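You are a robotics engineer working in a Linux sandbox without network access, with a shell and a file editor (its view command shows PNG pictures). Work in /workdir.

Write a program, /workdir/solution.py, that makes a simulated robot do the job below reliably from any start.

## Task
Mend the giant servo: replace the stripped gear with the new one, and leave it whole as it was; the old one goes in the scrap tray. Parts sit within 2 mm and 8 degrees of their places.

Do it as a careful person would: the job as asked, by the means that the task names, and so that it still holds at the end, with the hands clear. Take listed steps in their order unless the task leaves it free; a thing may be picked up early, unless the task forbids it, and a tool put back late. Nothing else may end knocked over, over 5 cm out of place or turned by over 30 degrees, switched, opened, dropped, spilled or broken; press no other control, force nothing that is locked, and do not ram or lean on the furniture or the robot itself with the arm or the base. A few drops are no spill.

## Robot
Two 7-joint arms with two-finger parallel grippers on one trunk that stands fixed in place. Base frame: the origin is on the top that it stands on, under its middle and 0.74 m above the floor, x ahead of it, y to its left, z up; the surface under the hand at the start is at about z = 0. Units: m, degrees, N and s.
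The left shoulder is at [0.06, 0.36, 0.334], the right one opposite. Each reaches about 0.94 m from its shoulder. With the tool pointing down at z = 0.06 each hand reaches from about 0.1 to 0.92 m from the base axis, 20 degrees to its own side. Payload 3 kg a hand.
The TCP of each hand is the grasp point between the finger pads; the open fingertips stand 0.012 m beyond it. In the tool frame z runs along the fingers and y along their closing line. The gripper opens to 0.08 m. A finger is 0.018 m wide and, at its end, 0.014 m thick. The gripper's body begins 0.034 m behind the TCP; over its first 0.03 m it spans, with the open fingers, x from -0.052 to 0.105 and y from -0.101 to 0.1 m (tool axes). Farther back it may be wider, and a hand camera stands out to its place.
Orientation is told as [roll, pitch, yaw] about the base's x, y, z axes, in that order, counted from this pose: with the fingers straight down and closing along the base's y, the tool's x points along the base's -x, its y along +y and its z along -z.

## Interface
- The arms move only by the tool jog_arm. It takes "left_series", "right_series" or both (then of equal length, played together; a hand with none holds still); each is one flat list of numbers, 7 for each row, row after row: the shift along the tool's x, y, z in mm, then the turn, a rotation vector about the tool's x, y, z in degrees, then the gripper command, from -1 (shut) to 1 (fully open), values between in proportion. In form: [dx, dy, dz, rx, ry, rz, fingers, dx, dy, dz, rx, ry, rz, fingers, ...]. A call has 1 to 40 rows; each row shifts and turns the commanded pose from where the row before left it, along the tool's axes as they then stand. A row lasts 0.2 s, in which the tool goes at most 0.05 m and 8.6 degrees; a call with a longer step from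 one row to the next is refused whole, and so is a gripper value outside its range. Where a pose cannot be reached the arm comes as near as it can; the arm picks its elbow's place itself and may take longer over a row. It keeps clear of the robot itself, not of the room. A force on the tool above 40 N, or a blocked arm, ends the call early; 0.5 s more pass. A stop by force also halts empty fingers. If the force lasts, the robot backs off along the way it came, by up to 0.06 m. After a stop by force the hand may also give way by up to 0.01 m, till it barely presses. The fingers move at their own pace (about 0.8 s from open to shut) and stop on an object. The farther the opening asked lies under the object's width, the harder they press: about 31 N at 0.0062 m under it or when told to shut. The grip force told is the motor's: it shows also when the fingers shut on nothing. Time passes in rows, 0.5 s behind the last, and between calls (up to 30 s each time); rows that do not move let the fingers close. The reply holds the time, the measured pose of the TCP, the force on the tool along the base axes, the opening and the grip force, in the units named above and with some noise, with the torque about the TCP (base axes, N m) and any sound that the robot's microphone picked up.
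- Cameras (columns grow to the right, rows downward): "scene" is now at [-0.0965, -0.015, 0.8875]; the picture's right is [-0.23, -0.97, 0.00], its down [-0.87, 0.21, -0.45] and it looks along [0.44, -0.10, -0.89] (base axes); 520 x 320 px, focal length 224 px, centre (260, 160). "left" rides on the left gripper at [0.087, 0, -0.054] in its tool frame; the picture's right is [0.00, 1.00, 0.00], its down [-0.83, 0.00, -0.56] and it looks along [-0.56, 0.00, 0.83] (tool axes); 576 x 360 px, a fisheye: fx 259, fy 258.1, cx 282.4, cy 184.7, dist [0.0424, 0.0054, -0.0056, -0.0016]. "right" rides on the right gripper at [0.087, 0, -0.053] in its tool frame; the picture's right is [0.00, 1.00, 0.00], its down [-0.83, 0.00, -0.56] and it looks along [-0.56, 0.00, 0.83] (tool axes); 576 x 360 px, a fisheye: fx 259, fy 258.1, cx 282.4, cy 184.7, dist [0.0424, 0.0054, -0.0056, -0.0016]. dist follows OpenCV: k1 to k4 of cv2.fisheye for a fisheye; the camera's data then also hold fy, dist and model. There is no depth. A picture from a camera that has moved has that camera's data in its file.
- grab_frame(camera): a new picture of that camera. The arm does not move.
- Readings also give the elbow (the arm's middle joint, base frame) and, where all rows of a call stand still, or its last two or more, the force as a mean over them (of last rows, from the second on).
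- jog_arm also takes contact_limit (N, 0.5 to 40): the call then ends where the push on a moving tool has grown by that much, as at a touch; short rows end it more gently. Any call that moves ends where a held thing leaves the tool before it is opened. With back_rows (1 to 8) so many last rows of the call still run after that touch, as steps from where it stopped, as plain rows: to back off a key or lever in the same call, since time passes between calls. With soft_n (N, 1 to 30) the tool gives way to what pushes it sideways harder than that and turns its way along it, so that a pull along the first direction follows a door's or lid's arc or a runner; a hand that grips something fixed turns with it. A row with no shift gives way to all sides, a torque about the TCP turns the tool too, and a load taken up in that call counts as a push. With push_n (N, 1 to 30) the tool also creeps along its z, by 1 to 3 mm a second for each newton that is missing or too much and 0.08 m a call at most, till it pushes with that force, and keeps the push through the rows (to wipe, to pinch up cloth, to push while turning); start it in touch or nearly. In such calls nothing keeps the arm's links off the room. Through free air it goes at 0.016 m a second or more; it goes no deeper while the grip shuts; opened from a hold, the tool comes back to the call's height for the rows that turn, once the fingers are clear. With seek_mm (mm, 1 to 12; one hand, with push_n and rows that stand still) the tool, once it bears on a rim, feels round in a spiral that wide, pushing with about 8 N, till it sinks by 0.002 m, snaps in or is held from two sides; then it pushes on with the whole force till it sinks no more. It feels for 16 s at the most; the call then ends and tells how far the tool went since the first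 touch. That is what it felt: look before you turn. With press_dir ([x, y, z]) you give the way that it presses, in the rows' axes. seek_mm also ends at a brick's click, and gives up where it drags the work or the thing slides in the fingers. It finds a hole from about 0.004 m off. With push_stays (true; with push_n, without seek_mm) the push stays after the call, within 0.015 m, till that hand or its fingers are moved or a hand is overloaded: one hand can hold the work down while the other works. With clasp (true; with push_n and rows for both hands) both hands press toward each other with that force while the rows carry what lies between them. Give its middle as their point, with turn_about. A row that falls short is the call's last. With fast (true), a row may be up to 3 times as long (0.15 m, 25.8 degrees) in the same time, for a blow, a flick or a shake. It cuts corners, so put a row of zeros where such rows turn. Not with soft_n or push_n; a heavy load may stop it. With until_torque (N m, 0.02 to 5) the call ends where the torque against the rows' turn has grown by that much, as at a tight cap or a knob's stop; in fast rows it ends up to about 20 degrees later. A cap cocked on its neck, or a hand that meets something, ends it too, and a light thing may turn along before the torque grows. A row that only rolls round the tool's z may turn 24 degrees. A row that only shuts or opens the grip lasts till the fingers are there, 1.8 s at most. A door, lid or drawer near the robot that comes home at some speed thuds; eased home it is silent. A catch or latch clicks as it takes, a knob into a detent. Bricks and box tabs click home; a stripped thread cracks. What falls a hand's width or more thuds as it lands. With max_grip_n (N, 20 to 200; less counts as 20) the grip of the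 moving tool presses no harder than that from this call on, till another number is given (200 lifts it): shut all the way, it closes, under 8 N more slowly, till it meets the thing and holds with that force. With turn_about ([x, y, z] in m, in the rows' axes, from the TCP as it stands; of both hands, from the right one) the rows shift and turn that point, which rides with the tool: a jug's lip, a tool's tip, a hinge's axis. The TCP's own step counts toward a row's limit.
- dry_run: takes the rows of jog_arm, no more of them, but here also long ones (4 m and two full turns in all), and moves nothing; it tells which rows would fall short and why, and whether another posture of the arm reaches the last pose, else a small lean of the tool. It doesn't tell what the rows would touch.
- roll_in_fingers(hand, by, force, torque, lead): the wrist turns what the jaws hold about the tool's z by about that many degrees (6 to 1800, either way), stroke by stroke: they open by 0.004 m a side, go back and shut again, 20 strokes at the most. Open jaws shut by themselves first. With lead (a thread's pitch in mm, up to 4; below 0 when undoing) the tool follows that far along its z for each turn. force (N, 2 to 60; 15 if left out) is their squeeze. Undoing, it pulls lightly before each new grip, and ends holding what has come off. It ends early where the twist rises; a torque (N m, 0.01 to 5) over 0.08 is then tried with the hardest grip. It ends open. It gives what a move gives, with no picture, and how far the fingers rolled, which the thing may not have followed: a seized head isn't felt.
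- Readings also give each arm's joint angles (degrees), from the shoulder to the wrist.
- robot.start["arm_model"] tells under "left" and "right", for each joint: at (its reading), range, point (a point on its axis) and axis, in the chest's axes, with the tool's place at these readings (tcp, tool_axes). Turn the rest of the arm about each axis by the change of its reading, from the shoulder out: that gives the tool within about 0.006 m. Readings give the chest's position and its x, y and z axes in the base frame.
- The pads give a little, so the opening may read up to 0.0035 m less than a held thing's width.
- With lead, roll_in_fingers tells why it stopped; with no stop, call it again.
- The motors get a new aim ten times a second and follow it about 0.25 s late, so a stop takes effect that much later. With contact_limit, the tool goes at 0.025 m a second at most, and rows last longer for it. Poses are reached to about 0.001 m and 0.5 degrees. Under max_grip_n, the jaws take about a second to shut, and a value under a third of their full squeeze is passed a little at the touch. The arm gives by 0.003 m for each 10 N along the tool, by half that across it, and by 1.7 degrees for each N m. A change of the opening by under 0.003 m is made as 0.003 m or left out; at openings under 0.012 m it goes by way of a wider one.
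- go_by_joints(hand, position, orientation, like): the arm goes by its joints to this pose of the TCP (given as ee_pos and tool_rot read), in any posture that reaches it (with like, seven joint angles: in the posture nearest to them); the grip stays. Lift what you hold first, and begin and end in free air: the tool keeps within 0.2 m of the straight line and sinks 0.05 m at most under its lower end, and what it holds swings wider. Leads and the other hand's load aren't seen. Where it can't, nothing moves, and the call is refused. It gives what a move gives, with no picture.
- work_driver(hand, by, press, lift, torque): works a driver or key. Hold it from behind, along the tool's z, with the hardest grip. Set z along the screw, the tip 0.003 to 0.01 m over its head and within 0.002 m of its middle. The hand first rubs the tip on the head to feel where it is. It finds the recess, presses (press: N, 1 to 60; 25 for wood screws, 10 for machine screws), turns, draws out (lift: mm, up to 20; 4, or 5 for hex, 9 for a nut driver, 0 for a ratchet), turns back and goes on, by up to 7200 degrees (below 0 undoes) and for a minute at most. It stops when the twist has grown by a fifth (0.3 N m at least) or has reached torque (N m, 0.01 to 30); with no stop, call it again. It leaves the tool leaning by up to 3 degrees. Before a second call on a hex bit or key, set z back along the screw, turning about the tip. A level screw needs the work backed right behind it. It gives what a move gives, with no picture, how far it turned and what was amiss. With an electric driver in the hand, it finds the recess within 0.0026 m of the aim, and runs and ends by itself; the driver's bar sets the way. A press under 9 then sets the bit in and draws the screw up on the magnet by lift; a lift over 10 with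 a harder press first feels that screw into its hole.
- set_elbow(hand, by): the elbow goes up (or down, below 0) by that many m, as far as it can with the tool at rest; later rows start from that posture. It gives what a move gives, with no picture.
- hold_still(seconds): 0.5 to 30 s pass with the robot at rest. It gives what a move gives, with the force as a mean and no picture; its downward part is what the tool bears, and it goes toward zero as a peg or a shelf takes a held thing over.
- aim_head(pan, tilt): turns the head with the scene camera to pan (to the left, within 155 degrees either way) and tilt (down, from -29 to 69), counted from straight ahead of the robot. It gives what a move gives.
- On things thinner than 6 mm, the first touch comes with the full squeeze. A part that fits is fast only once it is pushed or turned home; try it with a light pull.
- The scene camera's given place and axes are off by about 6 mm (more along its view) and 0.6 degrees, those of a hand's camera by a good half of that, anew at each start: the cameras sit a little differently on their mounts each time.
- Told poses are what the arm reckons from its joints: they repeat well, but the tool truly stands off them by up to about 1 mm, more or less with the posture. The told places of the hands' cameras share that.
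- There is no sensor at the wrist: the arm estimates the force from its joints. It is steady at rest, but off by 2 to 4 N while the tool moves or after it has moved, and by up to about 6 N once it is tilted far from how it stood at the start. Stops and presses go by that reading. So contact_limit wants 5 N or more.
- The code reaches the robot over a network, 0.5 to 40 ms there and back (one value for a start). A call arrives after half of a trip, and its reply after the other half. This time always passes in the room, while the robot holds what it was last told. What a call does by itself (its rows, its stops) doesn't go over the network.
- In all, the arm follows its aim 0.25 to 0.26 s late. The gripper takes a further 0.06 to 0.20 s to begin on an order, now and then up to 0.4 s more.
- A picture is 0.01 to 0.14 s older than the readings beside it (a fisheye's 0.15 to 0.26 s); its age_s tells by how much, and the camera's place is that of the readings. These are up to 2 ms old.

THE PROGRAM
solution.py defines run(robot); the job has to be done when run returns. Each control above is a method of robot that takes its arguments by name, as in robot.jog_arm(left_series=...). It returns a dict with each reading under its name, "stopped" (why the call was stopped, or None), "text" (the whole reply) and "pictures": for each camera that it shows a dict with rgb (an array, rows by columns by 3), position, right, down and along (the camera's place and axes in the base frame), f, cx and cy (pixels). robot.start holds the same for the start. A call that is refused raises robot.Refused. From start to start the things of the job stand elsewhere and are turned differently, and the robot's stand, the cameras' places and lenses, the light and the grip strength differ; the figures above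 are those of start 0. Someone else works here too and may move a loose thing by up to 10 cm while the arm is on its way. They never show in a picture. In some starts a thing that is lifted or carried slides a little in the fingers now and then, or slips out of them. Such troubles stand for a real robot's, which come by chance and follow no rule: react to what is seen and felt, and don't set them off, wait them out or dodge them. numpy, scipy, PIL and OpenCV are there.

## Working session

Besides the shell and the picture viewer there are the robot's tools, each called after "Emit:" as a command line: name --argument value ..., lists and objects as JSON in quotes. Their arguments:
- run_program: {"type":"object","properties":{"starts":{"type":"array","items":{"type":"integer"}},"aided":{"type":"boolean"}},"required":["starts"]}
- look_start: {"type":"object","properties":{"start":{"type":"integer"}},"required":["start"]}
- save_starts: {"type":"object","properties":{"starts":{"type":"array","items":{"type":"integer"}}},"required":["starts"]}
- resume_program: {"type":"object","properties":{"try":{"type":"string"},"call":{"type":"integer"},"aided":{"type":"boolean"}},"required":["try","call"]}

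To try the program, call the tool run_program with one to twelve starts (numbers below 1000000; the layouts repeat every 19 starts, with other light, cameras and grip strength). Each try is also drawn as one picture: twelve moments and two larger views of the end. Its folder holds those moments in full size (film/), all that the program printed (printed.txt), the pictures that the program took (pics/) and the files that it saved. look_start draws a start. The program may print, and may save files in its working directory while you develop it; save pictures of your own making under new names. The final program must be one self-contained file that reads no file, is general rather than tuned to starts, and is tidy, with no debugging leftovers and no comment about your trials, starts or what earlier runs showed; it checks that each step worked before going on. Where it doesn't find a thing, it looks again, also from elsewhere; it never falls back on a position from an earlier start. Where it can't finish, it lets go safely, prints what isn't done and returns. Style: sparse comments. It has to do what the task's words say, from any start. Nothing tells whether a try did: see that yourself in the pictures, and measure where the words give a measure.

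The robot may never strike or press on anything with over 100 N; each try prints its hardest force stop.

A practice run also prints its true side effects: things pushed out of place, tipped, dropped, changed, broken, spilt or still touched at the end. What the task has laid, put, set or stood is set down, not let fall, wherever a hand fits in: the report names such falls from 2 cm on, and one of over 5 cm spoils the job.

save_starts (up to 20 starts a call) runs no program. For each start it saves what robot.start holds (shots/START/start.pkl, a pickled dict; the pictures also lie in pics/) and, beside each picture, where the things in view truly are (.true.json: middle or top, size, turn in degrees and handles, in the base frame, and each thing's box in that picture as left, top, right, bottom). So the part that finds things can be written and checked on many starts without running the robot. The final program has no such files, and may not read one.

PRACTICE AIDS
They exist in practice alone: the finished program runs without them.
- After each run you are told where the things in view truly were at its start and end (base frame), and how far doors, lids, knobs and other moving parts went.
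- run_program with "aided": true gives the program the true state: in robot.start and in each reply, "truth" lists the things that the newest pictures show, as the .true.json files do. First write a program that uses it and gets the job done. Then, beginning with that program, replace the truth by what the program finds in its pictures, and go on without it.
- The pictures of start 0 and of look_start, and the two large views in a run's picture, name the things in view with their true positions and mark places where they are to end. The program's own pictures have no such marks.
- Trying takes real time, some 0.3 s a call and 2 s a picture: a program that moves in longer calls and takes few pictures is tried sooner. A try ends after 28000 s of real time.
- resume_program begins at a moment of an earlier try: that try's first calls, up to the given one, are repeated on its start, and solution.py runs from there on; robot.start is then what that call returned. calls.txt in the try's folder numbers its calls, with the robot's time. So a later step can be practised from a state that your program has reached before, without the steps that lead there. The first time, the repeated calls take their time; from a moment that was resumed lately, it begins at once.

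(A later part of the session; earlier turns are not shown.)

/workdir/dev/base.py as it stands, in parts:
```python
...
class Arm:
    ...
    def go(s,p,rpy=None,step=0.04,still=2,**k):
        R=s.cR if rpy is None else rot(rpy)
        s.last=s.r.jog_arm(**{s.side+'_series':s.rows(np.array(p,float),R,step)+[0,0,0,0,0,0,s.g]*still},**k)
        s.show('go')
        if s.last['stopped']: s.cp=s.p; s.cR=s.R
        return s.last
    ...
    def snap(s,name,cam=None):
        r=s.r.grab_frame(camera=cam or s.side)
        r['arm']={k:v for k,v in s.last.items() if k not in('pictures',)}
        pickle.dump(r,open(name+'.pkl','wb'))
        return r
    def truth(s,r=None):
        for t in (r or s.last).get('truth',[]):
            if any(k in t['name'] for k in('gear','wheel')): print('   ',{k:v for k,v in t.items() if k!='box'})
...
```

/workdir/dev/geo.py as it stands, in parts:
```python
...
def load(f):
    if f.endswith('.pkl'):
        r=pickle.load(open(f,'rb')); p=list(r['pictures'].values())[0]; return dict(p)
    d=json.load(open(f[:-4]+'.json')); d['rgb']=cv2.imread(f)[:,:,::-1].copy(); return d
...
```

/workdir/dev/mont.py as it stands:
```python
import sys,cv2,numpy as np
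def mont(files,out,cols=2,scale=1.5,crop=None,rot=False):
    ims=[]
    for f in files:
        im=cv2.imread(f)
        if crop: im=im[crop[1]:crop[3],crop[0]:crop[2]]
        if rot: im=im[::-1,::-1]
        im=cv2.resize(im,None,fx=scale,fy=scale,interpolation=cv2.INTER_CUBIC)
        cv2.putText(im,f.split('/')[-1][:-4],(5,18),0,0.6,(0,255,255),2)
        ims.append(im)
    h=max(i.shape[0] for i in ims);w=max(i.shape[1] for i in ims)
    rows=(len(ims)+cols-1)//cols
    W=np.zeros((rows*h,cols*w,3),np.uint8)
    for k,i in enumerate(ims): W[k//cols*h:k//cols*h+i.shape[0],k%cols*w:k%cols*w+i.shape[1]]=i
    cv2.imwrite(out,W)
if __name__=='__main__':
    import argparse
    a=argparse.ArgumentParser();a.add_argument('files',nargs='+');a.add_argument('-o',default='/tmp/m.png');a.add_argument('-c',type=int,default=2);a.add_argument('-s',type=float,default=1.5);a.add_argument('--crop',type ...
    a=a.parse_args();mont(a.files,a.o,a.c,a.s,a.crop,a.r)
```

Emit:
resume_program --try "runs/008_start0" --call 113 --aided true

```text
start 0: the program ran to its end; ended at 157 s after 51 calls; force stops 1, the hardest at 40 N; side effects: giant worn is still touched; picture: runs/009_start0/film.png
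truly, at the start (base frame, m): new gear middle [0.255, -0.14, 0.03], turned -90.0 degrees; output gear middle [0.275, -0.009, 0.096], turned -90.0 degrees; gear cover middle [0.275, 0.01, 0.083], turned -90.0 degrees; servo wheel middle [0.275, -0.009, 0.107], turned -90.0 degrees; scrap tray top [0.355, -0.24, 0.019], turned -90.0 degrees; giant servo leaflet middle [0.589, 0.096, 0.133], turned -86.0 degrees; club t-shirt middle [0.444, -0.465, 0.035], its own corners (two of the hem, then the upper outer ends) [[0.363, -0.461, 0.002], [0.439, -0.442, 0.001], [0.46, -0.563, 0.001], [0.383, -0.392, 0.003]], the middle of its top edge [0.535, -0.518, 0.002], 17% lying open; scrap tray middle [0.355, -0.24, 0.026], turned -90.0 degrees; carbon arm middle [0.658, -0.685, 0.213], turned -176.0 degrees
truly, at the end (base frame, m): new gear middle [0.255, -0.14, 0.03], turned -90.0 degrees; brass gear middle [0.329, -0.145, 0.02], turned -90.0 degrees; output gear middle [0.331, -0.1, 0.026], turned -90.0 degrees; gear cover middle [0.357, 0.13, 0.029], turned -90.0 degrees; servo wheel middle [0.391, -0.12, 0.022], turned -90.0 degrees; stripped gear middle [0.275, 0.029, 0.128], turned -90.0 degrees; scrap tray top [0.355, -0.24, 0.019], turned -90.0 degrees; giant servo middle [0.275, 0.01, 0.054], turned -90.0 degrees; servo board middle [0.315, 0.01, 0.015], turned -90.0 degrees; scrap tray middle [0.355, -0.24, 0.026], turned -90.0 degrees; giant servo leaflet middle [0.589, 0.096, 0.133], turned -86.0 degrees
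t gear', 'centre': [0.331, -0.1, 0.026], 'size': [0.027, 0.027, 0.022], 'yaw': -90.0, 'tilt': 0, 'foot_top_z': [0.015, 0.037]}
    {'name': 'gear cover', 'centre': [0.357, 0.13, 0.029], 'size': [0.074, 0.035, 0.028], 'yaw': -90.0, 'tilt': 0, 'foot_top_z': [0.015, 0.043]}
    {'name': 'servo wheel', 'centre': [0.391, -0.12, 0.022], 'size': [0.032, 0.032, 0.013], 'yaw': -90.0, 'tilt': 0, 'foot_top_z': [0.015, 0.028]}
go t 147.7 p [ 330.3 -145.1  135.3] e [ 0.3 -0.1  0.3] [0.0, 0.0, 90.0] F [-2.5, 1.6, -0.8] T [-0.21, -0.12, -0.05] w 0.0405 0.1 None ['stops so far: 1, the hardest at 40 N']
go t 149.6 p [273.9  28.6 134.5] e [-0.1 -0.4 -0.5] [0.0, 0.0, 90.0] F [-2.5, 0.1, -2.2] T [0.04, -0.24, 0.01] w 0.0405 0.2 None ['stops so far: 1, the hardest at 40 N']
grip t 150.3 p [273.8  28.6 134.5] e [-0.2 -0.4 -0.5] [0.1, -0.1, 89.9] F [-2.5, 0.0, -2.2] T [0.06, -0.23, -0.02] w 0.0405 0.1 None ['stops so far: 1, the hardest at 40 N']
go t 152.2 p [274.6  29.   86.2] e [ 0.6  0.  -0.8] [0.1, -0.1, 89.9] F [-0.9, 0.4, -1.4] T [-0.04, 0.16, 0.1] w 0.0405 0.1 None ['stops so far: 1, the hardest at 40 N']
grip t 153.7 p [274.6  28.9  86.1] e [ 0.6 -0.1 -0.9] [0.1, -0.1, 89.9] F [-1.0, 0.5, -1.6] T [-0.05, 0.15, 0.06] w 0.0264 18.3 None ['stops so far: 1, the hardest at 40 N']
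go t 155.4 p [274.4  29.3  98.6] e [ 0.4  0.3 -0.4] [0.1, -0.1, 89.9] F [-0.7, 0.1, -1.5] T [-0.08, 0.05, -0.11] w 0.0264 18.1 None ['stops so far: 1, the hardest at 40 N']
go t 157.2 p [274.1  28.9 134.8] e [ 0.1 -0.1 -0.2] [0.1, -0.1, 89.9] F [-0.7, -0.2, 0.4] T [-0.13, 0.08, 0.04] w 0.0264 18.5 None ['stops so far: 1, the hardest at 40 N']
    {'name': 'new gear', 'centre': [0.255, -0.14, 0.03], 'size': [0.027, 0.027, 0.01], 'yaw': -90.0, 'tilt': 0, 'foot_top_z': [0.025, 0.035]}
    {'name': 'brass gear', 'centre': [0.329, -0.145, 0.02], 'size': [0.027, 0.027, 0.01], 'yaw': -90.0, 'tilt': 0, 'foot_top_z': [0.015, 0.025]}
    {'name': 'output gear', 'centre': [0.331, -0.1, 0.026], 'size': [0.027, 0.027, 0.022], 'yaw': -90.0, 'tilt': 0, 'foot_top_z': [0.015, 0.037]}
    {'name': 'gear cover', 'centre': [0.357, 0.13, 0.029], 'size': [0.074, 0.035, 0.028], 'yaw': -90.0, 'tilt': 0, 'foot_top_z': [0.015, 0.043]}
    {'name': 'servo wheel', 'centre': [0.391, -0.12, 0.022], 'size': [0.032, 0.032, 0.013], 'yaw': -90.0, 'tilt': 0, 'foot_top_z': [0.015, 0.028]}
    {'name': 'stripped gear', 'centre': [0.275, 0.029, 0.128], 'size': [0.027, 0.027, 0.01], 'yaw': -90.0, 'tilt': 0, 'foot_top_z': [0.123, 0.133]}
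```

```bash
cd /workdir; R=$(ls -d runs/* | tail -1); grep -v "^   " $R/printed.txt | sed 's/ e \[[^]]*\]//; s/ T \[[^]]*\]//' | cut -c1-140; tail -1 $R/calls.txt; python3 dev/mont.py $(ls $R/pics/*_right.png | tail -21) -r -c 8 -s 1.45 --crop 205 110 370 330 -o /tmp/m1.png
```

```text
go t 113.0 p [274.4  -8.1 136.1] [-0.2, 0.0, 89.9] F [-1.1, -0.9, 1.7] w 0.08 0.1 None []
grip t 114.1 p [274.4  -8.  136.1] [-0.2, 0.0, 89.9] F [-1.0, -0.9, 1.6] w 0.0401 0.1 None []
go t 115.9 p [274.1  -8.7  97.7] [-0.2, 0.0, 89.9] F [0.3, 2.3, -1.8] w 0.0401 0.1 None []
grip t 117.2 p [274.1  -8.7  97.7] [-0.2, 0.0, 89.9] F [0.2, 2.2, -1.8] w 0.0264 18.7 None []
go t 118.9 p [274.5  -8.4 110.4] [-0.2, 0.0, 89.9] F [-1.1, 1.1, -2.0] w 0.0264 17.8 None []
go t 120.4 p [274.6  -8.8 135.1] [-0.2, 0.0, 89.9] F [-0.4, 1.9, -2.2] w 0.0264 17.8 None []
go t 122.1 p [330.2 -99.5 135.6] [-0.2, 0.0, 89.9] F [-1.6, 1.1, -2.0] w 0.0264 18.5 None []
go t 124.0 p [329.8 -99.5  35.1] [-0.2, 0.0, 89.9] F [-2.3, -0.7, -0.3] w 0.0264 18.5 None []
go t 125.7 p [330.9 -99.7  28. ] [-0.2, 0.0, 89.9] F [-1.6, -0.3, -0.4] w 0.0264 18.4 stopped in row 6 (right hand): the force on the tool c
grip t 126.6 p [330.9 -99.7  28. ] [-0.2, 0.0, 89.9] F [-1.8, -0.3, -0.3] w 0.0405 0.0 None []
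go t 127.7 p [330.5 -99.8  53. ] [-0.2, 0.0, 89.9] F [-1.2, 1.6, -0.8] w 0.0405 0.1 None []
go t 129.2 p [ 329.3 -100.   135.2] [-0.2, 0.0, 89.9] F [-2.4, 1.2, -1.6] w 0.0405 0.1 None []
go t 130.9 p [273.6   9.9 135.4] [-0.2, 0.0, 89.9] F [-0.4, 1.3, -0.8] w 0.0405 0.1 None []
grip t 131.7 p [273.6   9.8 135.4] [-0.2, 0.0, 89.9] F [-0.6, 1.1, -0.9] w 0.0405 0.0 None []
go t 133.6 p [273.7   9.9  91.8] [-0.2, 0.0, 89.9] F [-1.8, -0.1, -1.1] w 0.0405 0.1 None []
grip t 134.9 p [274.1  10.   91.8] [0.0, -0.1, 89.9] F [2.1, -0.2, -0.4] w 0.0264 18.0 None []
go t 136.6 p [273.1  10.3 103.8] [0.1, -0.1, 89.9] F [-1.0, -0.8, -0.1] w 0.0264 18.0 None []
go t 138.4 p [273.3   9.8 135.1] [0.1, -0.1, 89.9] F [-2.4, 0.4, -0.9] w 0.0264 18.2 None []
go t 140.5 p [ 329.2 -145.   134.6] [0.1, -0.1, 89.9] F [-1.8, 0.8, -2.5] w 0.0264 17.8 None []
go t 142.4 p [ 329.8 -144.6   34.9] [0.1, -0.1, 89.9] F [-2.0, -0.7, -1.8] w 0.0264 17.9 None []
go t 144.1 p [ 329.3 -144.7   27.9] [0.0, -0.1, 89.9] F [-3.8, 0.2, -1.4] w 0.0264 17.7 stopped in row 6 (right hand): the force on the tool
grip t 145.0 p [ 329.3 -144.7   27.9] [0.0, -0.1, 89.9] F [-3.8, 0.8, -1.9] w 0.0405 0.1 None ['stops so far: 1, the hardest at 40 N']
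go t 146.1 p [ 329.7 -144.7   52.6] [0.1, 0.0, 89.9] F [-1.3, 0.1, -2.4] w 0.0405 0.1 None ['stops so far: 1, the hardest at 40 N']
go t 147.7 p [ 330.3 -145.1  135.3] [0.0, 0.0, 90.0] F [-2.5, 1.6, -0.8] w 0.0405 0.1 None ['stops so far: 1, the hardest at 40 N']
go t 149.6 p [273.9  28.6 134.5] [0.0, 0.0, 90.0] F [-2.5, 0.1, -2.2] w 0.0405 0.2 None ['stops so far: 1, the hardest at 40 N']
grip t 150.3 p [273.8  28.6 134.5] [0.1, -0.1, 89.9] F [-2.5, 0.0, -2.2] w 0.0405 0.1 None ['stops so far: 1, the hardest at 40 N']
go t 152.2 p [274.6  29.   86.2] [0.1, -0.1, 89.9] F [-0.9, 0.4, -1.4] w 0.0405 0.1 None ['stops so far: 1, the hardest at 40 N']
grip t 153.7 p [274.6  28.9  86.1] [0.1, -0.1, 89.9] F [-1.0, 0.5, -1.6] w 0.0264 18.3 None ['stops so far: 1, the hardest at 40 N']
go t 155.4 p [274.4  29.3  98.6] [0.1, -0.1, 89.9] F [-0.7, 0.1, -1.5] w 0.0264 18.1 None ['stops so far: 1, the hardest at 40 N']
go t 157.2 p [274.1  28.9 134.8] [0.1, -0.1, 89.9] F [-0.7, -0.2, 0.4] w 0.0264 18.5 None ['stops so far: 1, the hardest at 40 N']
164 157.2 s grab_frame
```

View /tmp/m1.png

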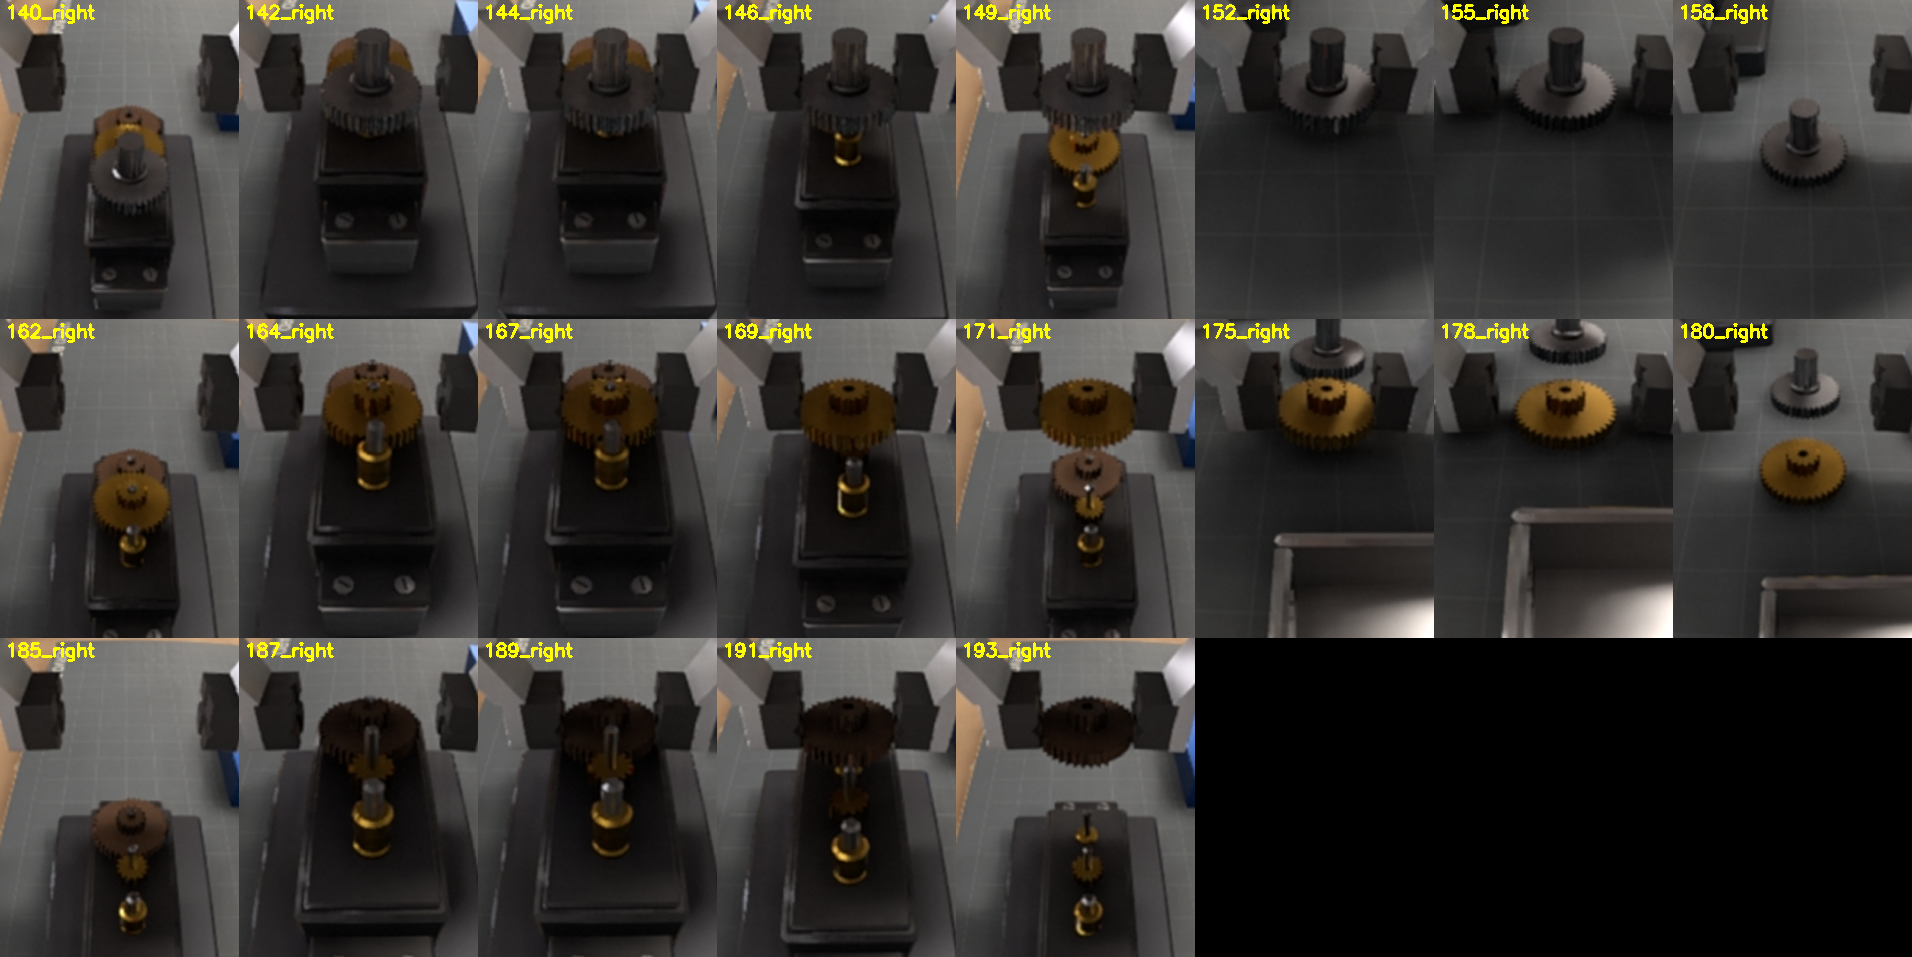

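```bash
cd /workdir; cat dev/base.py > solution.py; cat >> solution.py <<'EOF'
def run(robot):
    a=Arm(robot,'right'); a.g=-1
    for dx,dy,yaw in [(0,0,0),(0,0,4.5),(.7,0,0),(-.7,0,0),(0,.7,0),(0,-.7,0),(1.4,0,0),(-1.4,0,0),(0,1.4,0),(0,-1.4,0),(2.1,0,0),(0,2.1,0),(-2.1,0,0),(0,-2.1,0)]:
        print('==',dx,dy,yaw)
        x,y=0.2746+dx/1000,0.0289+dy/1000
        a.go([x,y,0.102],(0,0,90+yaw),step=0.01)
        a.go([x,y,0.084],step=0.001,contact_limit=8,still=0)
        a.go([x,y,0.106],step=0.005,still=0)
    a.truth(a.snap('e'))
EOF
```

```text
(no output)
```

Emit:
resume_program --try "runs/009_start0" --call 164 --aided true

```text
start 0: the program ran to its end; ended at 230 s after 43 calls; force stops 1, the hardest at 40 N; side effects: giant worn is still touched; picture: runs/010_start0/film.png
truly, at the start (base frame, m): new gear middle [0.255, -0.14, 0.03], turned -90.0 degrees; output gear middle [0.275, -0.009, 0.096], turned -90.0 degrees; gear cover middle [0.275, 0.01, 0.083], turned -90.0 degrees; servo wheel middle [0.275, -0.009, 0.107], turned -90.0 degrees; scrap tray top [0.355, -0.24, 0.019], turned -90.0 degrees; giant servo leaflet middle [0.589, 0.096, 0.133], turned -86.0 degrees; club t-shirt middle [0.444, -0.465, 0.035], its own corners (two of the hem, then the upper outer ends) [[0.363, -0.461, 0.002], [0.439, -0.442, 0.001], [0.46, -0.563, 0.001], [0.383, -0.392, 0.003]], the middle of its top edge [0.535, -0.518, 0.002], 17% lying open; scrap tray middle [0.355, -0.24, 0.026], turned -90.0 degrees; carbon arm middle [0.658, -0.685, 0.213], turned -176.0 degrees
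truly, at the end (base frame, m): new gear middle [0.255, -0.14, 0.03], turned -90.0 degrees; brass gear middle [0.278, 0.001, 0.085], turned -146.0 degrees; output gear middle [0.331, -0.1, 0.026], turned -90.0 degrees; gear cover middle [0.357, 0.13, 0.029], turned -90.0 degrees; servo wheel middle [0.391, -0.12, 0.022], turned -90.0 degrees; stripped gear middle [0.275, 0.026, 0.099], turned -90.0 degrees; scrap tray top [0.355, -0.24, 0.019], turned -90.0 degrees; giant servo middle [0.275, 0.01, 0.054], turned -90.0 degrees; servo board middle [0.315, 0.01, 0.015], turned -90.0 degrees; scrap tray middle [0.355, -0.24, 0.026], turned -90.0 degrees; giant servo leaflet middle [0.589, 0.096, 0.133], turned -86.0 degrees
90.1] F [0.4, 1.4, -3.2] T [-0.03, 0.16, -0.01] w 0.0264 17.7 None ['stops so far: 1, the hardest at 40 N']
go t 225.6 p [272.4  29.2 100.4] e [-0.1  0.3 16.4] [0.1, -0.4, 90.1] F [0.4, 0.9, -3.0] T [0.04, 0.11, 0.02] w 0.0264 18.2 stopped in row 5 (right hand): the force on the tool changed by as much as was asked; the commanded pose now lies on the row's line, as far along as the tool got ['stops so far: 1, the hardest at 40 N', "stopped in row 5 (right hand): the force on the tool changed by as much as was asked; the commanded pose now lies on the row's line, as far along as the tool got"]
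go t 226.5 p [272.2  27.7 105.9] e [-0.3 -1.2 -0.1] [0.0, -0.4, 90.1] F [-0.5, 0.5, -2.8] T [-0.04, -0.05, -0.02] w 0.0264 18.4 None ['stops so far: 1, the hardest at 40 N']
== 0 -2.1 0
go t 227.6 p [274.5  26.1 101.9] e [-0.1 -0.7 -0.1] [-0.3, 0.3, 89.6] F [-1.0, 1.0, -1.5] T [-0.14, -0.13, 0.08] w 0.0264 18.3 None ['stops so far: 1, the hardest at 40 N']
go t 229.2 p [274.4  26.3 100.2] e [-0.2 -0.5 16.2] [-0.3, 0.2, 89.6] F [-0.8, 0.9, 0.0] T [-0.15, -0.06, 0.11] w 0.0264 17.7 stopped in row 5 (right hand): the force on the tool changed by as much as was asked; the commanded pose now lies on the row's line, as far along as the tool got ['stops so far: 1, the hardest at 40 N', "stopped in row 5 (right hand): the force on the tool changed by as much as was asked; the commanded pose now lies on the row's line, as far along as the tool got"]
go t 230.1 p [274.6  26.1 106.1] e [ 0.  -0.7  0.1] [-0.3, 0.3, 89.6] F [-0.7, 1.8, -2.7] T [-0.23, -0.02, 0.0] w 0.0264 18.0 None ['stops so far: 1, the hardest at 40 N']
    {'name': 'new gear', 'centre': [0.255, -0.14, 0.03], 'size': [0.027, 0.027, 0.01], 'yaw': -90.0, 'tilt': 0, 'foot_top_z': [0.025, 0.035]}
    {'name': 'brass gear', 'centre': [0.278, 0.001, 0.085], 'size': [0.027, 0.027, 0.01], 'yaw': -146.0, 'tilt': 83, 'foot_top_z': [0.067, 0.102]}
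    {'name': 'output gear', 'centre': [0.331, -0.1, 0.026], 'size': [0.027, 0.027, 0.022], 'yaw': -90.0, 'tilt': 0, 'foot_top_z': [0.015, 0.037]}
    {'name': 'gear cover', 'centre': [0.357, 0.13, 0.029], 'size': [0.074, 0.035, 0.028], 'yaw': -90.0, 'tilt': 0, 'foot_top_z': [0.015, 0.043]}
    {'name': 'servo wheel', 'centre': [0.391, -0.12, 0.022], 'size': [0.032, 0.032, 0.013], 'yaw': -90.0, 'tilt': 0, 'foot_top_z': [0.015, 0.028]}
    {'name': 'stripped gear', 'centre': [0.275, 0.026, 0.099], 'size': [0.027, 0.027, 0.01], 'yaw': -90.0, 'tilt': 4, 'foot_top_z': [0.092, 0.105]}
```

```bash
cd /workdir; R=$(ls -d runs/* | tail -1); grep -v "^   " $R/printed.txt | sed 's/ e \[[^]]*\]//; s/ T \[[^]]*\]//; s/ w 0.*stopped in/ STOP/; s/ w 0.*//' | cut -c1-100 | awk 'NR%4!=0' | paste - - - | cut -c1-220; tail -1 $R/printed.txt
```

```text
== 0 0 0	go t 158.8 p [274.8  28.8 101.7] [0.0, -0.2, 89.9] F [-2.3, 1.3, 0.5]	go t 163.0 p [274.5  29.1  87.1] [0.0, -0.2, 89.9] F [-2.6, 2.1, 0.6] STOP row 18 (right hand): the 
== 0 0 4.5	go t 165.4 p [275.   29.  101.9] [0.1, 0.3, 94.5] F [-2.1, 0.4, 0.4]	go t 169.8 p [274.5  28.9  87.3] [0.0, 0.3, 94.8] F [-2.5, 0.0, 1.0] STOP row 18 (right hand): the f
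== 0.7 0 0	go t 172.2 p [275.2  28.7 101.9] [-0.1, -0.1, 90.2] F [-1.8, 2.2, -1.4]	go t 173.6 p [275.2  29.6  99.6] [-0.1, -0.1, 90.2] F [-2.0, 1.3, -1.3] STOP row 4 (right hand): the
== -0.7 0 0	go t 175.6 p [274.7  28.4 101.9] [-0.1, -0.1, 89.7] F [-0.4, 2.1, -0.7]	go t 179.8 p [274.4  28.8  87. ] [-0.1, -0.1, 89.7] F [-1.9, -0.6, 0.2] STOP row 18 (right hand): th
== 0 0.7 0	go t 182.2 p [274.9  29.1 101.8] [0.3, 0.2, 90.1] F [-2.2, -0.6, -0.4]	go t 186.5 p [274.5  29.1  87. ] [0.3, 0.2, 90.1] F [-0.6, -1.4, 0.5] STOP row 18 (right hand): the 
== 0 -0.7 0	go t 189.0 p [274.5  27.9 102.2] [-0.3, -0.2, 90.0] F [-1.6, -0.5, 0.3]	go t 193.4 p [274.5  28.5  86.9] [-0.3, -0.2, 90.1] F [-2.1, 0.7, 1.0] STOP row 18 (right hand): the
== 1.4 0 0	go t 195.9 p [276.   28.1 102. ] [0.3, 0.2, 90.1] F [0.7, -1.4, 0.1]	go t 197.7 p [275.4  28.7  99.4] [0.3, 0.2, 90.1] F [0.5, -1.6, 0.9] STOP row 7 (right hand): the fo
== -1.4 0 0	go t 199.7 p [274.3  29.2 102.2] [-0.3, -0.2, 90.0] F [1.3, -0.8, -0.6]	go t 203.8 p [274.   28.8  87. ] [-0.3, -0.2, 90.0] F [-0.1, -0.6, 2.9] STOP row 18 (right hand): th
== 0 1.4 0	go t 206.3 p [274.8  30.3 102.2] [0.2, 0.0, 89.7] F [0.2, 0.7, -1.4]	go t 208.0 p [274.6  30.3  99.8] [0.2, 0.1, 89.6] F [-0.7, -0.4, -0.8] STOP row 6 (right hand): the 
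== 0 -1.4 0	go t 210.1 p [274.   27.1 102.1] [0.2, 0.1, 90.1] F [-0.9, 0.2, -0.6]	go t 214.4 p [274.4  28.6  87.2] [0.2, -0.1, 90.1] F [0.5, 3.4, -0.1] STOP row 18 (right hand): the 
== 2.1 0 0	go t 216.9 p [277.   27.4 101.8] [-0.3, 0.2, 90.1] F [0.0, 1.4, -1.4]	go t 218.3 p [276.6  27.7 100.4] [-0.3, 0.2, 90.1] F [0.3, 2.3, -0.4] STOP row 5 (right hand): the f
== 0 2.1 0	go t 220.3 p [274.6  30.4 102. ] [0.2, 0.1, 90.1] F [0.6, 1.0, -3.1]	go t 222.0 p [274.6  31.1 100.2] [0.2, 0.1, 90.1] F [0.4, 1.9, -3.2] STOP row 6 (right hand): the fo
== -2.1 0 0	go t 224.1 p [272.7  28.6 102.4] [0.1, -0.4, 90.1] F [0.4, 1.4, -3.2]	go t 225.6 p [272.4  29.2 100.4] [0.1, -0.4, 90.1] F [0.4, 0.9, -3.0] STOP row 5 (right hand): the f
== 0 -2.1 0	go t 227.6 p [274.5  26.1 101.9] [-0.3, 0.3, 89.6] F [-1.0, 1.0, -1.5]	go t 229.2 p [274.4  26.3 100.2] [-0.3, 0.2, 89.6] F [-0.8, 0.9, 0.0] STOP row 5 (right hand): the f
    {'name': 'stripped gear', 'centre': [0.275, 0.026, 0.099], 'size': [0.027, 0.027, 0.01], 'yaw': -90.0, 'tilt': 4, 'foot_top_z': [0.092, 0.105]}
```

```bash
cd /workdir; R=runs/010_start0; ls $R/film; python3 dev/mont.py $(ls $R/film/*.png | tail -5) $(ls $R/pics/*_right.png | tail -1) -c 3 -s 1 -o /tmp/m1.png; grep -n heard $R/printed.txt | cut -c1-250
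```

```text
00_108s.png
01_114s.png
02_128s.png
03_135s.png
04_142s.png
05_150s.png
06_170s.png
07_180s.png
08_193s.png
09_204s.png
10_228s.png
11_230s.png
```

View /tmp/m1.png

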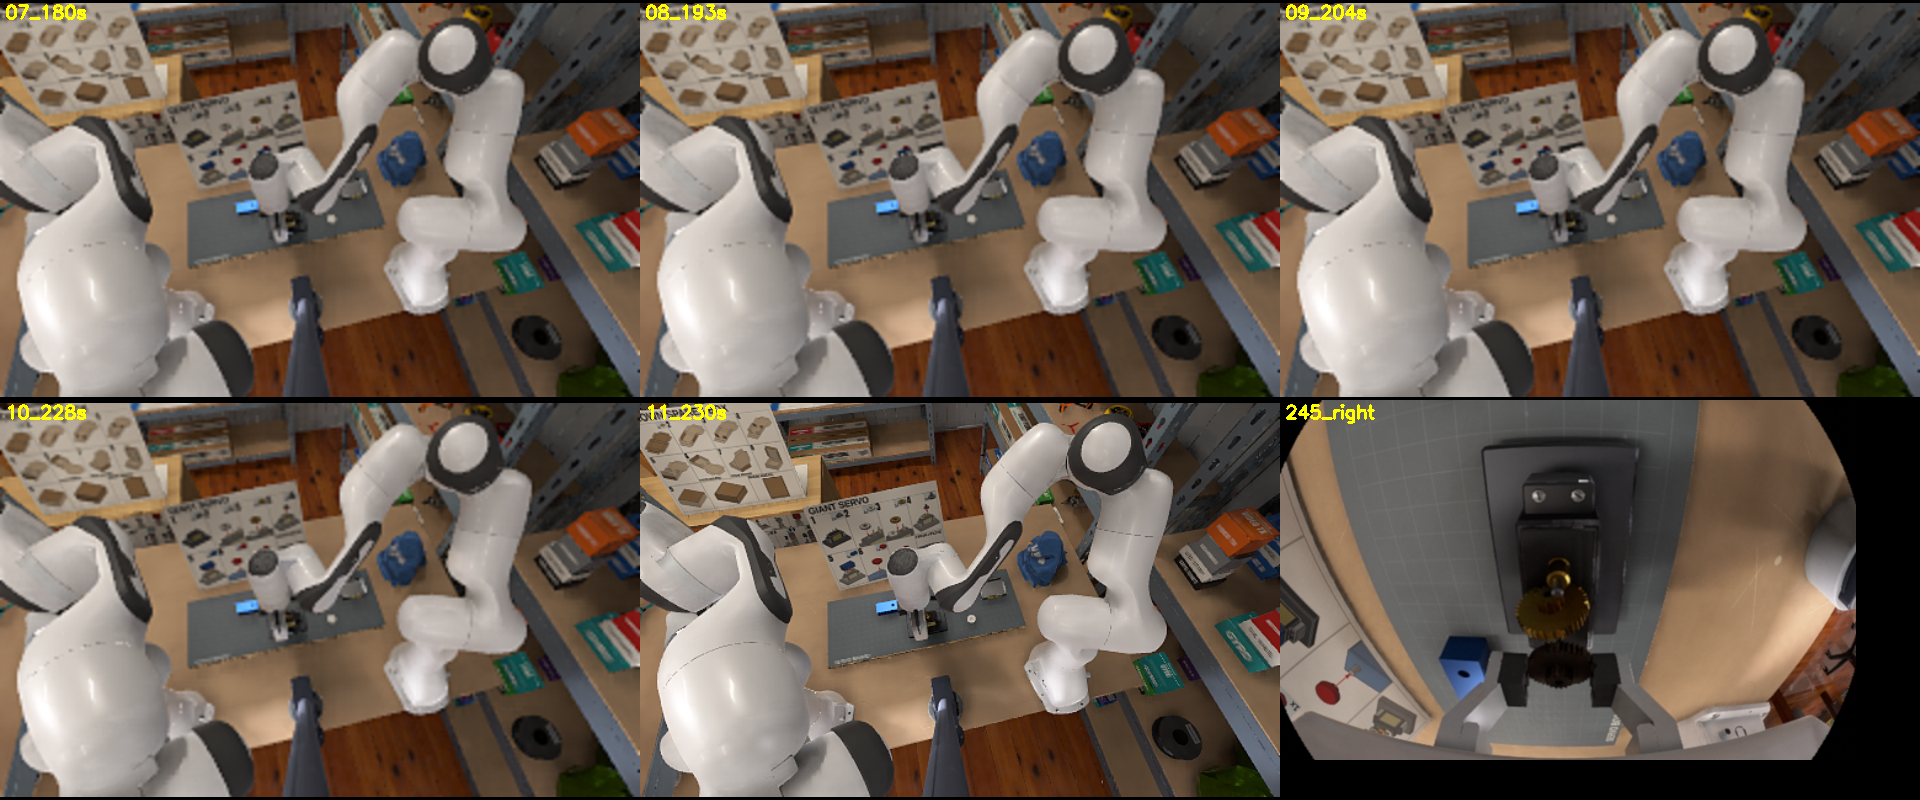

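```bash
cd /workdir; cat dev/base.py > solution.py; cat >> solution.py <<'EOF'
def run(robot):
    a=Arm(robot,'right'); a.g=-1
    a.show=lambda t:None
    def tr(tag):
        r=a.snap('x')
        print(tag,a.last['clock'],a.p,[(t['name'],t['centre'],t['tilt']) for t in r['truth'] if t['name'] in('brass gear','stripped gear')],[l for l in a.last['text'].split('\n') if 'heard' in l])
    tr('start')
    for dx,dy,yaw in [(0,0,0),(0,0,4.5),(.7,0,0)]:
        x,y=0.2746+dx/1000,0.0289+dy/1000
        a.go([x,y,0.102],(0,0,90+yaw),step=0.01); tr('above')
        a.go([x,y,0.084],step=0.001,contact_limit=8,still=0); tr('down')
        a.go([x,y,0.106],step=0.005,still=0); tr('up')
EOF
```

```text
(no output)
```

Emit:
resume_program --try "runs/009_start0" --call 164 --aided true

```text
start 0: the program ran to its end; ended at 175 s after 19 calls; force stops 0; side effects: giant worn is still touched; picture: runs/011_start0/film.png
truly, at the start (base frame, m): new gear middle [0.255, -0.14, 0.03], turned -90.0 degrees; output gear middle [0.275, -0.009, 0.096], turned -90.0 degrees; gear cover middle [0.275, 0.01, 0.083], turned -90.0 degrees; servo wheel middle [0.275, -0.009, 0.107], turned -90.0 degrees; scrap tray top [0.355, -0.24, 0.019], turned -90.0 degrees; giant servo leaflet middle [0.589, 0.096, 0.133], turned -86.0 degrees; club t-shirt middle [0.444, -0.465, 0.035], its own corners (two of the hem, then the upper outer ends) [[0.363, -0.461, 0.002], [0.439, -0.442, 0.001], [0.46, -0.563, 0.001], [0.383, -0.392, 0.003]], the middle of its top edge [0.535, -0.518, 0.002], 17% lying open; scrap tray middle [0.355, -0.24, 0.026], turned -90.0 degrees; carbon arm middle [0.658, -0.685, 0.213], turned -176.0 degrees
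truly, at the end (base frame, m): new gear middle [0.255, -0.14, 0.03], turned -90.0 degrees; brass gear middle [0.278, 0.001, 0.085], turned -145.0 degrees; output gear middle [0.331, -0.1, 0.026], turned -90.0 degrees; gear cover middle [0.357, 0.13, 0.029], turned -90.0 degrees; servo wheel middle [0.391, -0.12, 0.022], turned -90.0 degrees; stripped gear middle [0.275, 0.028, 0.098], turned -90.0 degrees; scrap tray top [0.355, -0.24, 0.019], turned -90.0 degrees; giant servo middle [0.275, 0.01, 0.054], turned -90.0 degrees; servo board middle [0.315, 0.01, 0.015], turned -90.0 degrees; scrap tray middle [0.355, -0.24, 0.026], turned -90.0 degrees; giant servo leaflet middle [0.589, 0.096, 0.133], turned -86.0 degrees
start 157.0 [0.2731 0.0283 0.1354] [('brass gear', [0.279, 0.001, 0.085], 85), ('stripped gear', [0.273, 0.028, 0.127], 1)] []
above 158.8 [0.275  0.0288 0.1012] [('brass gear', [0.279, 0.001, 0.085], 85), ('stripped gear', [0.276, 0.029, 0.093], 1)] []
down 163.1 [0.2744 0.0291 0.0871] [('brass gear', [0.278, 0.001, 0.085], 83), ('stripped gear', [0.275, 0.029, 0.079], 1)] []
up 164.4 [0.2749 0.0288 0.1058] [('brass gear', [0.278, 0.001, 0.085], 83), ('stripped gear', [0.275, 0.029, 0.098], 1)] []
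above 165.5 [0.2752 0.0288 0.1022] [('brass gear', [0.278, 0.001, 0.085], 83), ('stripped gear', [0.276, 0.029, 0.094], 1)] []
down 169.7 [0.2747 0.0286 0.087 ] [('brass gear', [0.278, 0.001, 0.085], 83), ('stripped gear', [0.275, 0.029, 0.079], 1)] []
up 171.0 [0.2753 0.0291 0.1062] [('brass gear', [0.278, 0.001, 0.085], 83), ('stripped gear', [0.276, 0.029, 0.098], 1)] []
above 172.1 [0.2766 0.0298 0.1021] [('brass gear', [0.278, 0.001, 0.085], 83), ('stripped gear', [0.277, 0.03, 0.094], 1)] []
down 173.8 [0.2763 0.03   0.1005] [('brass gear', [0.278, 0.001, 0.085], 83), ('stripped gear', [0.277, 0.03, 0.093], 1)] []
up 174.8 [0.275  0.0278 0.1057] [('brass gear', [0.278, 0.001, 0.085], 83), ('stripped gear', [0.275, 0.028, 0.098], 1)] []
```

```bash
cd /workdir; R=runs/010_start0; python3 dev/mont.py $(ls $R/pics/*_right.png | tail -14 | head -10) -r -c 10 -s 1.1 --crop 205 110 370 330 -o /tmp/m1.png; diff <(head -164 runs/009_start0/calls.txt) <(head -164 runs/010_start0/calls.txt) | head -8
```

```text
141,164c141,164
< 141 136.6 s jog_arm
< 142 136.6 s grab_frame
< 143 138.4 s jog_arm
< 144 138.4 s grab_frame
< 145 140.5 s jog_arm
< 146 142.4 s jog_arm
< 147 142.4 s grab_frame
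```

View /tmp/m1.png

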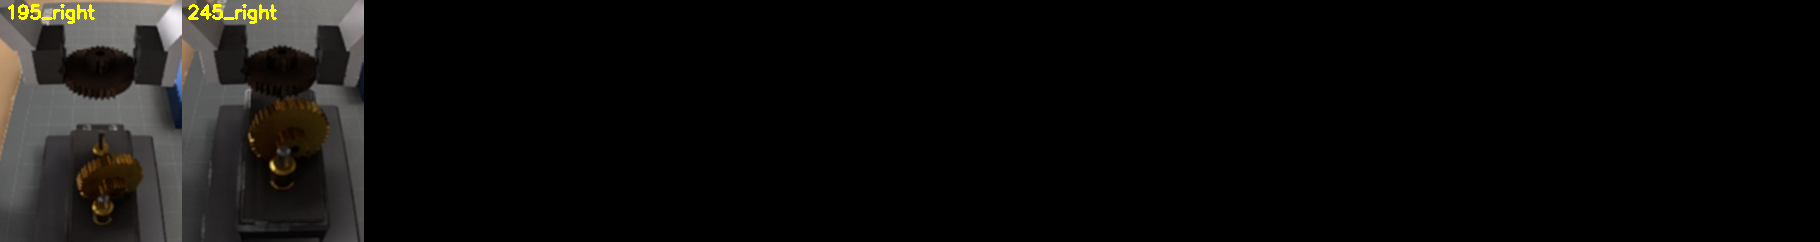

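```bash
cd /workdir/dev; cat > vis.py <<'EOF'
import numpy as np, cv2
from scipy.spatial.transform import Rotation
from scipy.optimize import least_squares

def turn_z(deg):
    return Rotation.from_euler('z',deg,degrees=True).as_matrix()

class View:
    def __init__(self,pic,mount=np.zeros(6)):
        self.rgb=np.asarray(pic['rgb'],np.float32)
        u,_,vt=np.linalg.svd(np.array([pic['right'],pic['down'],pic['along']],float).T)
        self.told=np.array(pic['position'],float),u@vt
        self.f=np.array([pic['f'],pic.get('fy',pic['f'])],float)
        self.centre=np.array([pic['cx'],pic['cy']],float)
        self.dist=np.array(pic['dist'],float) if pic.get('model')=='fisheye' else None
        self.mount(mount)
    def mount(self,m):
        pos,axes=self.told
        self.pos=pos+axes@m[:3]
        self.axes=axes@Rotation.from_rotvec(m[3:]).as_matrix()
        return self
    def _bend(self,a):
        k,s=self.dist,a*a
        return 1+s*(k[0]+s*(k[1]+s*(k[2]+s*k[3])))
    def project(self,pts):
        q=(np.asarray(pts,float)-self.pos)@self.axes
        if self.dist is None:
            return self.centre+self.f*q[...,:2]/np.maximum(q[...,2:],1e-6)
        r=np.linalg.norm(q[...,:2],axis=-1,keepdims=True)+1e-12
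        a=np.minimum(np.arctan2(r,q[...,2:]),1.6)
        return self.centre+self.f*q[...,:2]/r*a*self._bend(a)
    def sample(self,uv,img=None,how=cv2.INTER_LINEAR):
        uv=np.asarray(uv,np.float32)
        return cv2.remap(self.rgb if img is None else img,uv[...,0],uv[...,1],how)

def ring(r,z,n=60,at=(0,0)):
    a=(np.arange(n)+.5)*2*np.pi/n
    out=np.stack([np.cos(a),np.sin(a),0*a],1)
    return out*r+[at[0],at[1],z],np.stack([-out[:,1],out[:,0],0*a],1),out

def drum(eye,r,z0,z1,n=60,at=(0,0)):
    top,t,out=ring(r,z1,n,at)
    facing=np.sum((eye-top)*out,1)>0
    top[facing,2]=z0
    return top,t

def block(eye,hx,hy,z0,z1,step=.003,trim=.002):
    P,T=[],[]
    c=np.array([[hx,-hy],[hx,hy],[-hx,hy],[-hx,-hy]])
    nrm=np.array([[1,0],[0,1],[-1,0],[0,-1]])
    face=np.sum((eye[:2]-c)*nrm,1)>0
    def line(a,b):
        L=np.linalg.norm(b-a);n=max(2,int(round(L/step)))
        s=np.linspace(trim/L,1-trim/L,n)[:,None]
        P.append(a+s*(b-a));T.append(np.tile((b-a)/L,(n,1)))
    for i in range(4):
        j=(i+1)%4
        z=z0 if face[i] else z1
        line(np.r_[c[i],z],np.r_[c[j],z])
        if face[i]!=face[j]:
            line(np.r_[c[j],z],np.r_[c[j],z1 if face[i] else z0])
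    return np.vstack(P),np.vstack(T)

def redness(c):
    return np.clip(((c[...,0]-c[...,1])/(c[...,0]+c[...,1]+12)-.12)/.25,0,1)
def blueness(c):
    return np.clip(((c[...,2]-c[...,0])/(c[...,2]+c[...,0]+12)-.08)/.25,0,1)

def find_edges(view,P,T,reach,cue=None):
    uv=view.project(P)
    t=view.project(P+1e-4*T)-uv
    t/=np.linalg.norm(t,axis=1,keepdims=True)+1e-12
    n=np.stack([-t[:,1],t[:,0]],1)
    s=np.arange(-reach-2.5,reach+2.6,.5)
    line=uv[:,None]+s[None,:,None]*n[:,None]
    prof=sum(view.sample(line+k*t[:,None],how=cv2.INTER_CUBIC) for k in(-1,0,1))/3
    g=np.linalg.norm(prof[:,2:]-prof[:,:-2],axis=2)[:,3:-3]
    light=(prof[:,8:]+prof[:,:-8]).mean(2)/2
    score=np.minimum(g/(light+20),.25)
    if cue is not None:
        c=cue(prof)
        score=np.sqrt(score)*np.clip(c[:,:-8]-c[:,8:],0,1)*.5
    s=s[4:-4]
    peak=(g[:,1:-1]>=g[:,:-2])&(g[:,1:-1]>g[:,2:])
    merit=score[:,1:-1]*peak*np.exp(-.5*(s[1:-1]/(reach*.8))**2)
    k=merit.argmax(1)+1;i=np.arange(len(P))
    a,b,c=g[i,k-1],g[i,k],g[i,k+1]
    off=s[k]+.25*np.clip((a-c)/np.minimum(a-2*b+c,-1e-6),-1,1)
    w=np.clip(merit[i,k-1]/.1,0,1)
    h,wd=view.rgb.shape[:2]
    w*=(uv[:,0]>4)&(uv[:,0]<wd-5)&(uv[:,1]>4)&(uv[:,1]<h-5)
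    return uv+off[:,None]*n,n,w
EOF
cat > cal1.py <<'EOF'
from vis import *
from geo import load
np.set_printoptions(precision=3,suppress=True,linewidth=200)
V=[View(load('../runs/005_start0/s%d.pkl'%i)) for i in range(10)]
names='tx ty tz rx ry rz x y yaw wr wz0 wx hx hy cz0 cz1 px py pz'.split()
x=np.array([0,0,0,0,0,0,275,10,90,16,108,-19,37,17.5,69,97,65,40,27],float)
def model(x,v,eye):
    R=turn_z(x[8]);o=np.array([x[6],x[7],0])/1000;m=x/1000
    out=[]
    for (P,T),cue in ((drum(eye,m[9],m[10],.114,at=(m[11],0)),redness),(block(eye,m[12],m[13],m[14],m[15],step=.0031),blueness),(block(eye,m[16],m[17],.015,m[18],step=.0052,trim=.005),None)):
        out.append((P@R.T+o,T@R.T,cue))
    return out
x0=x.copy()
sig=np.array([3,3,3,6,6,6,50,50,10,1,2,1,1,1,1,1,1,1,3.])
for reach in (14,8,4,2.5,2):
    obs=[]
    for v in V:
        v.mount(x[:6]/1000);eye=turn_z(x[8]).T@(v.pos-[x[6]/1000,x[7]/1000,0])
        obs.append((eye,[find_edges(v,P,T,reach,c) for P,T,c in model(x,v,eye)]))
    def res(x,split=False):
        r=[]
        for v,(eye,o) in zip(V,obs):
            v.mount(x[:6]/1000)
            for k,((P,T,c),(uv,n,w)) in enumerate(zip(model(x,v,eye),o)):
                e=np.sum((v.project(P)-uv)*n,1)
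                r.append(e[w>.4] if split else e*w*(1 if k<2 else .3*(reach<8)))
        return r if split else np.concatenate(r+[(x-x0)/sig*.5])
    s=least_squares(res,x,loss='cauchy',f_scale=reach/6);x=s.x
print(dict(zip(names,x.round(2).tolist())))
for i,e in enumerate(res(x,True)): print(i//3,len(e),round(np.median(e),2),round(np.median(abs(e)),2),end=' | ' if i%3<2 else '\n')
np.save('cal0.npy',x[:6]/1000)
ims=[]
for v,(eye,o) in list(zip(V,obs))[1::2]+[(V[2],obs[2])]:
    im=cv2.resize(v.rgb[:,:,::-1].astype(np.uint8),None,fx=2,fy=2,interpolation=cv2.INTER_CUBIC)
    for (P,T,c),(uv,n,w) in zip(model(x,v,eye),o):
        for q,ww in zip(v.project(P),w): cv2.circle(im,tuple(((q+.5)*2).astype(int).tolist()),1,(0,255,0) if ww>.4 else (0,0,255),-1)
    ims.append(im[0:520,260:860])
cv2.imwrite('/tmp/m1.png',np.vstack([np.hstack(ims[:3]),np.hstack(ims[3:])]))
EOF
time python3 cal1.py
```

```text
Traceback (most recent call last):
  File "/workdir/dev/cal1.py", line 28, in <module>
    s=least_squares(res,x,loss='cauchy',f_scale=reach/6);x=s.x
    return func(*args, **kwargs)
    result = trf(vector_fun.fun, vector_fun.jac, x0, f0, J0, lb, ub, ftol, xtol,
                 gtol, max_nfev, x_scale, loss_function, tr_solver,
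                 tr_options.copy(), verbose, callback=callback_wrapped)
    return trf_no_bounds(
        fun, jac, x0, f0, J0, ftol, xtol, gtol, max_nfev, x_scale,
        loss_function, tr_solver, tr_options, verbose, callback=callback)
    f_new = fun(x_new)
    self._update_fun()
    ~~~~~~~~~~~~~~~~^^
    self.f = self.fun_wrapped(xp_copy(self.x))
             ~~~~~~~~~~~~~~~~^^^^^^^^^^^^^^^^^
    return np.atleast_1d(self.fun(x))
                         ~~~~~~~~^^^
    return self.f(x, *self.args, **self.kwargs)
           ~~~~~~^^^^^^^^^^^^^^^^^^^^^^^^^^^^^^
  File "/workdir/dev/cal1.py", line 25, in res
    e=np.sum((v.project(P)-uv)*n,1)
              ~~~~~~~~~~~~^~~
ValueError: operands could not be broadcast together with shapes (54,2) (88,2) 

real	0m1.492s
user	0m0.949s
sys	0m0.241s
```

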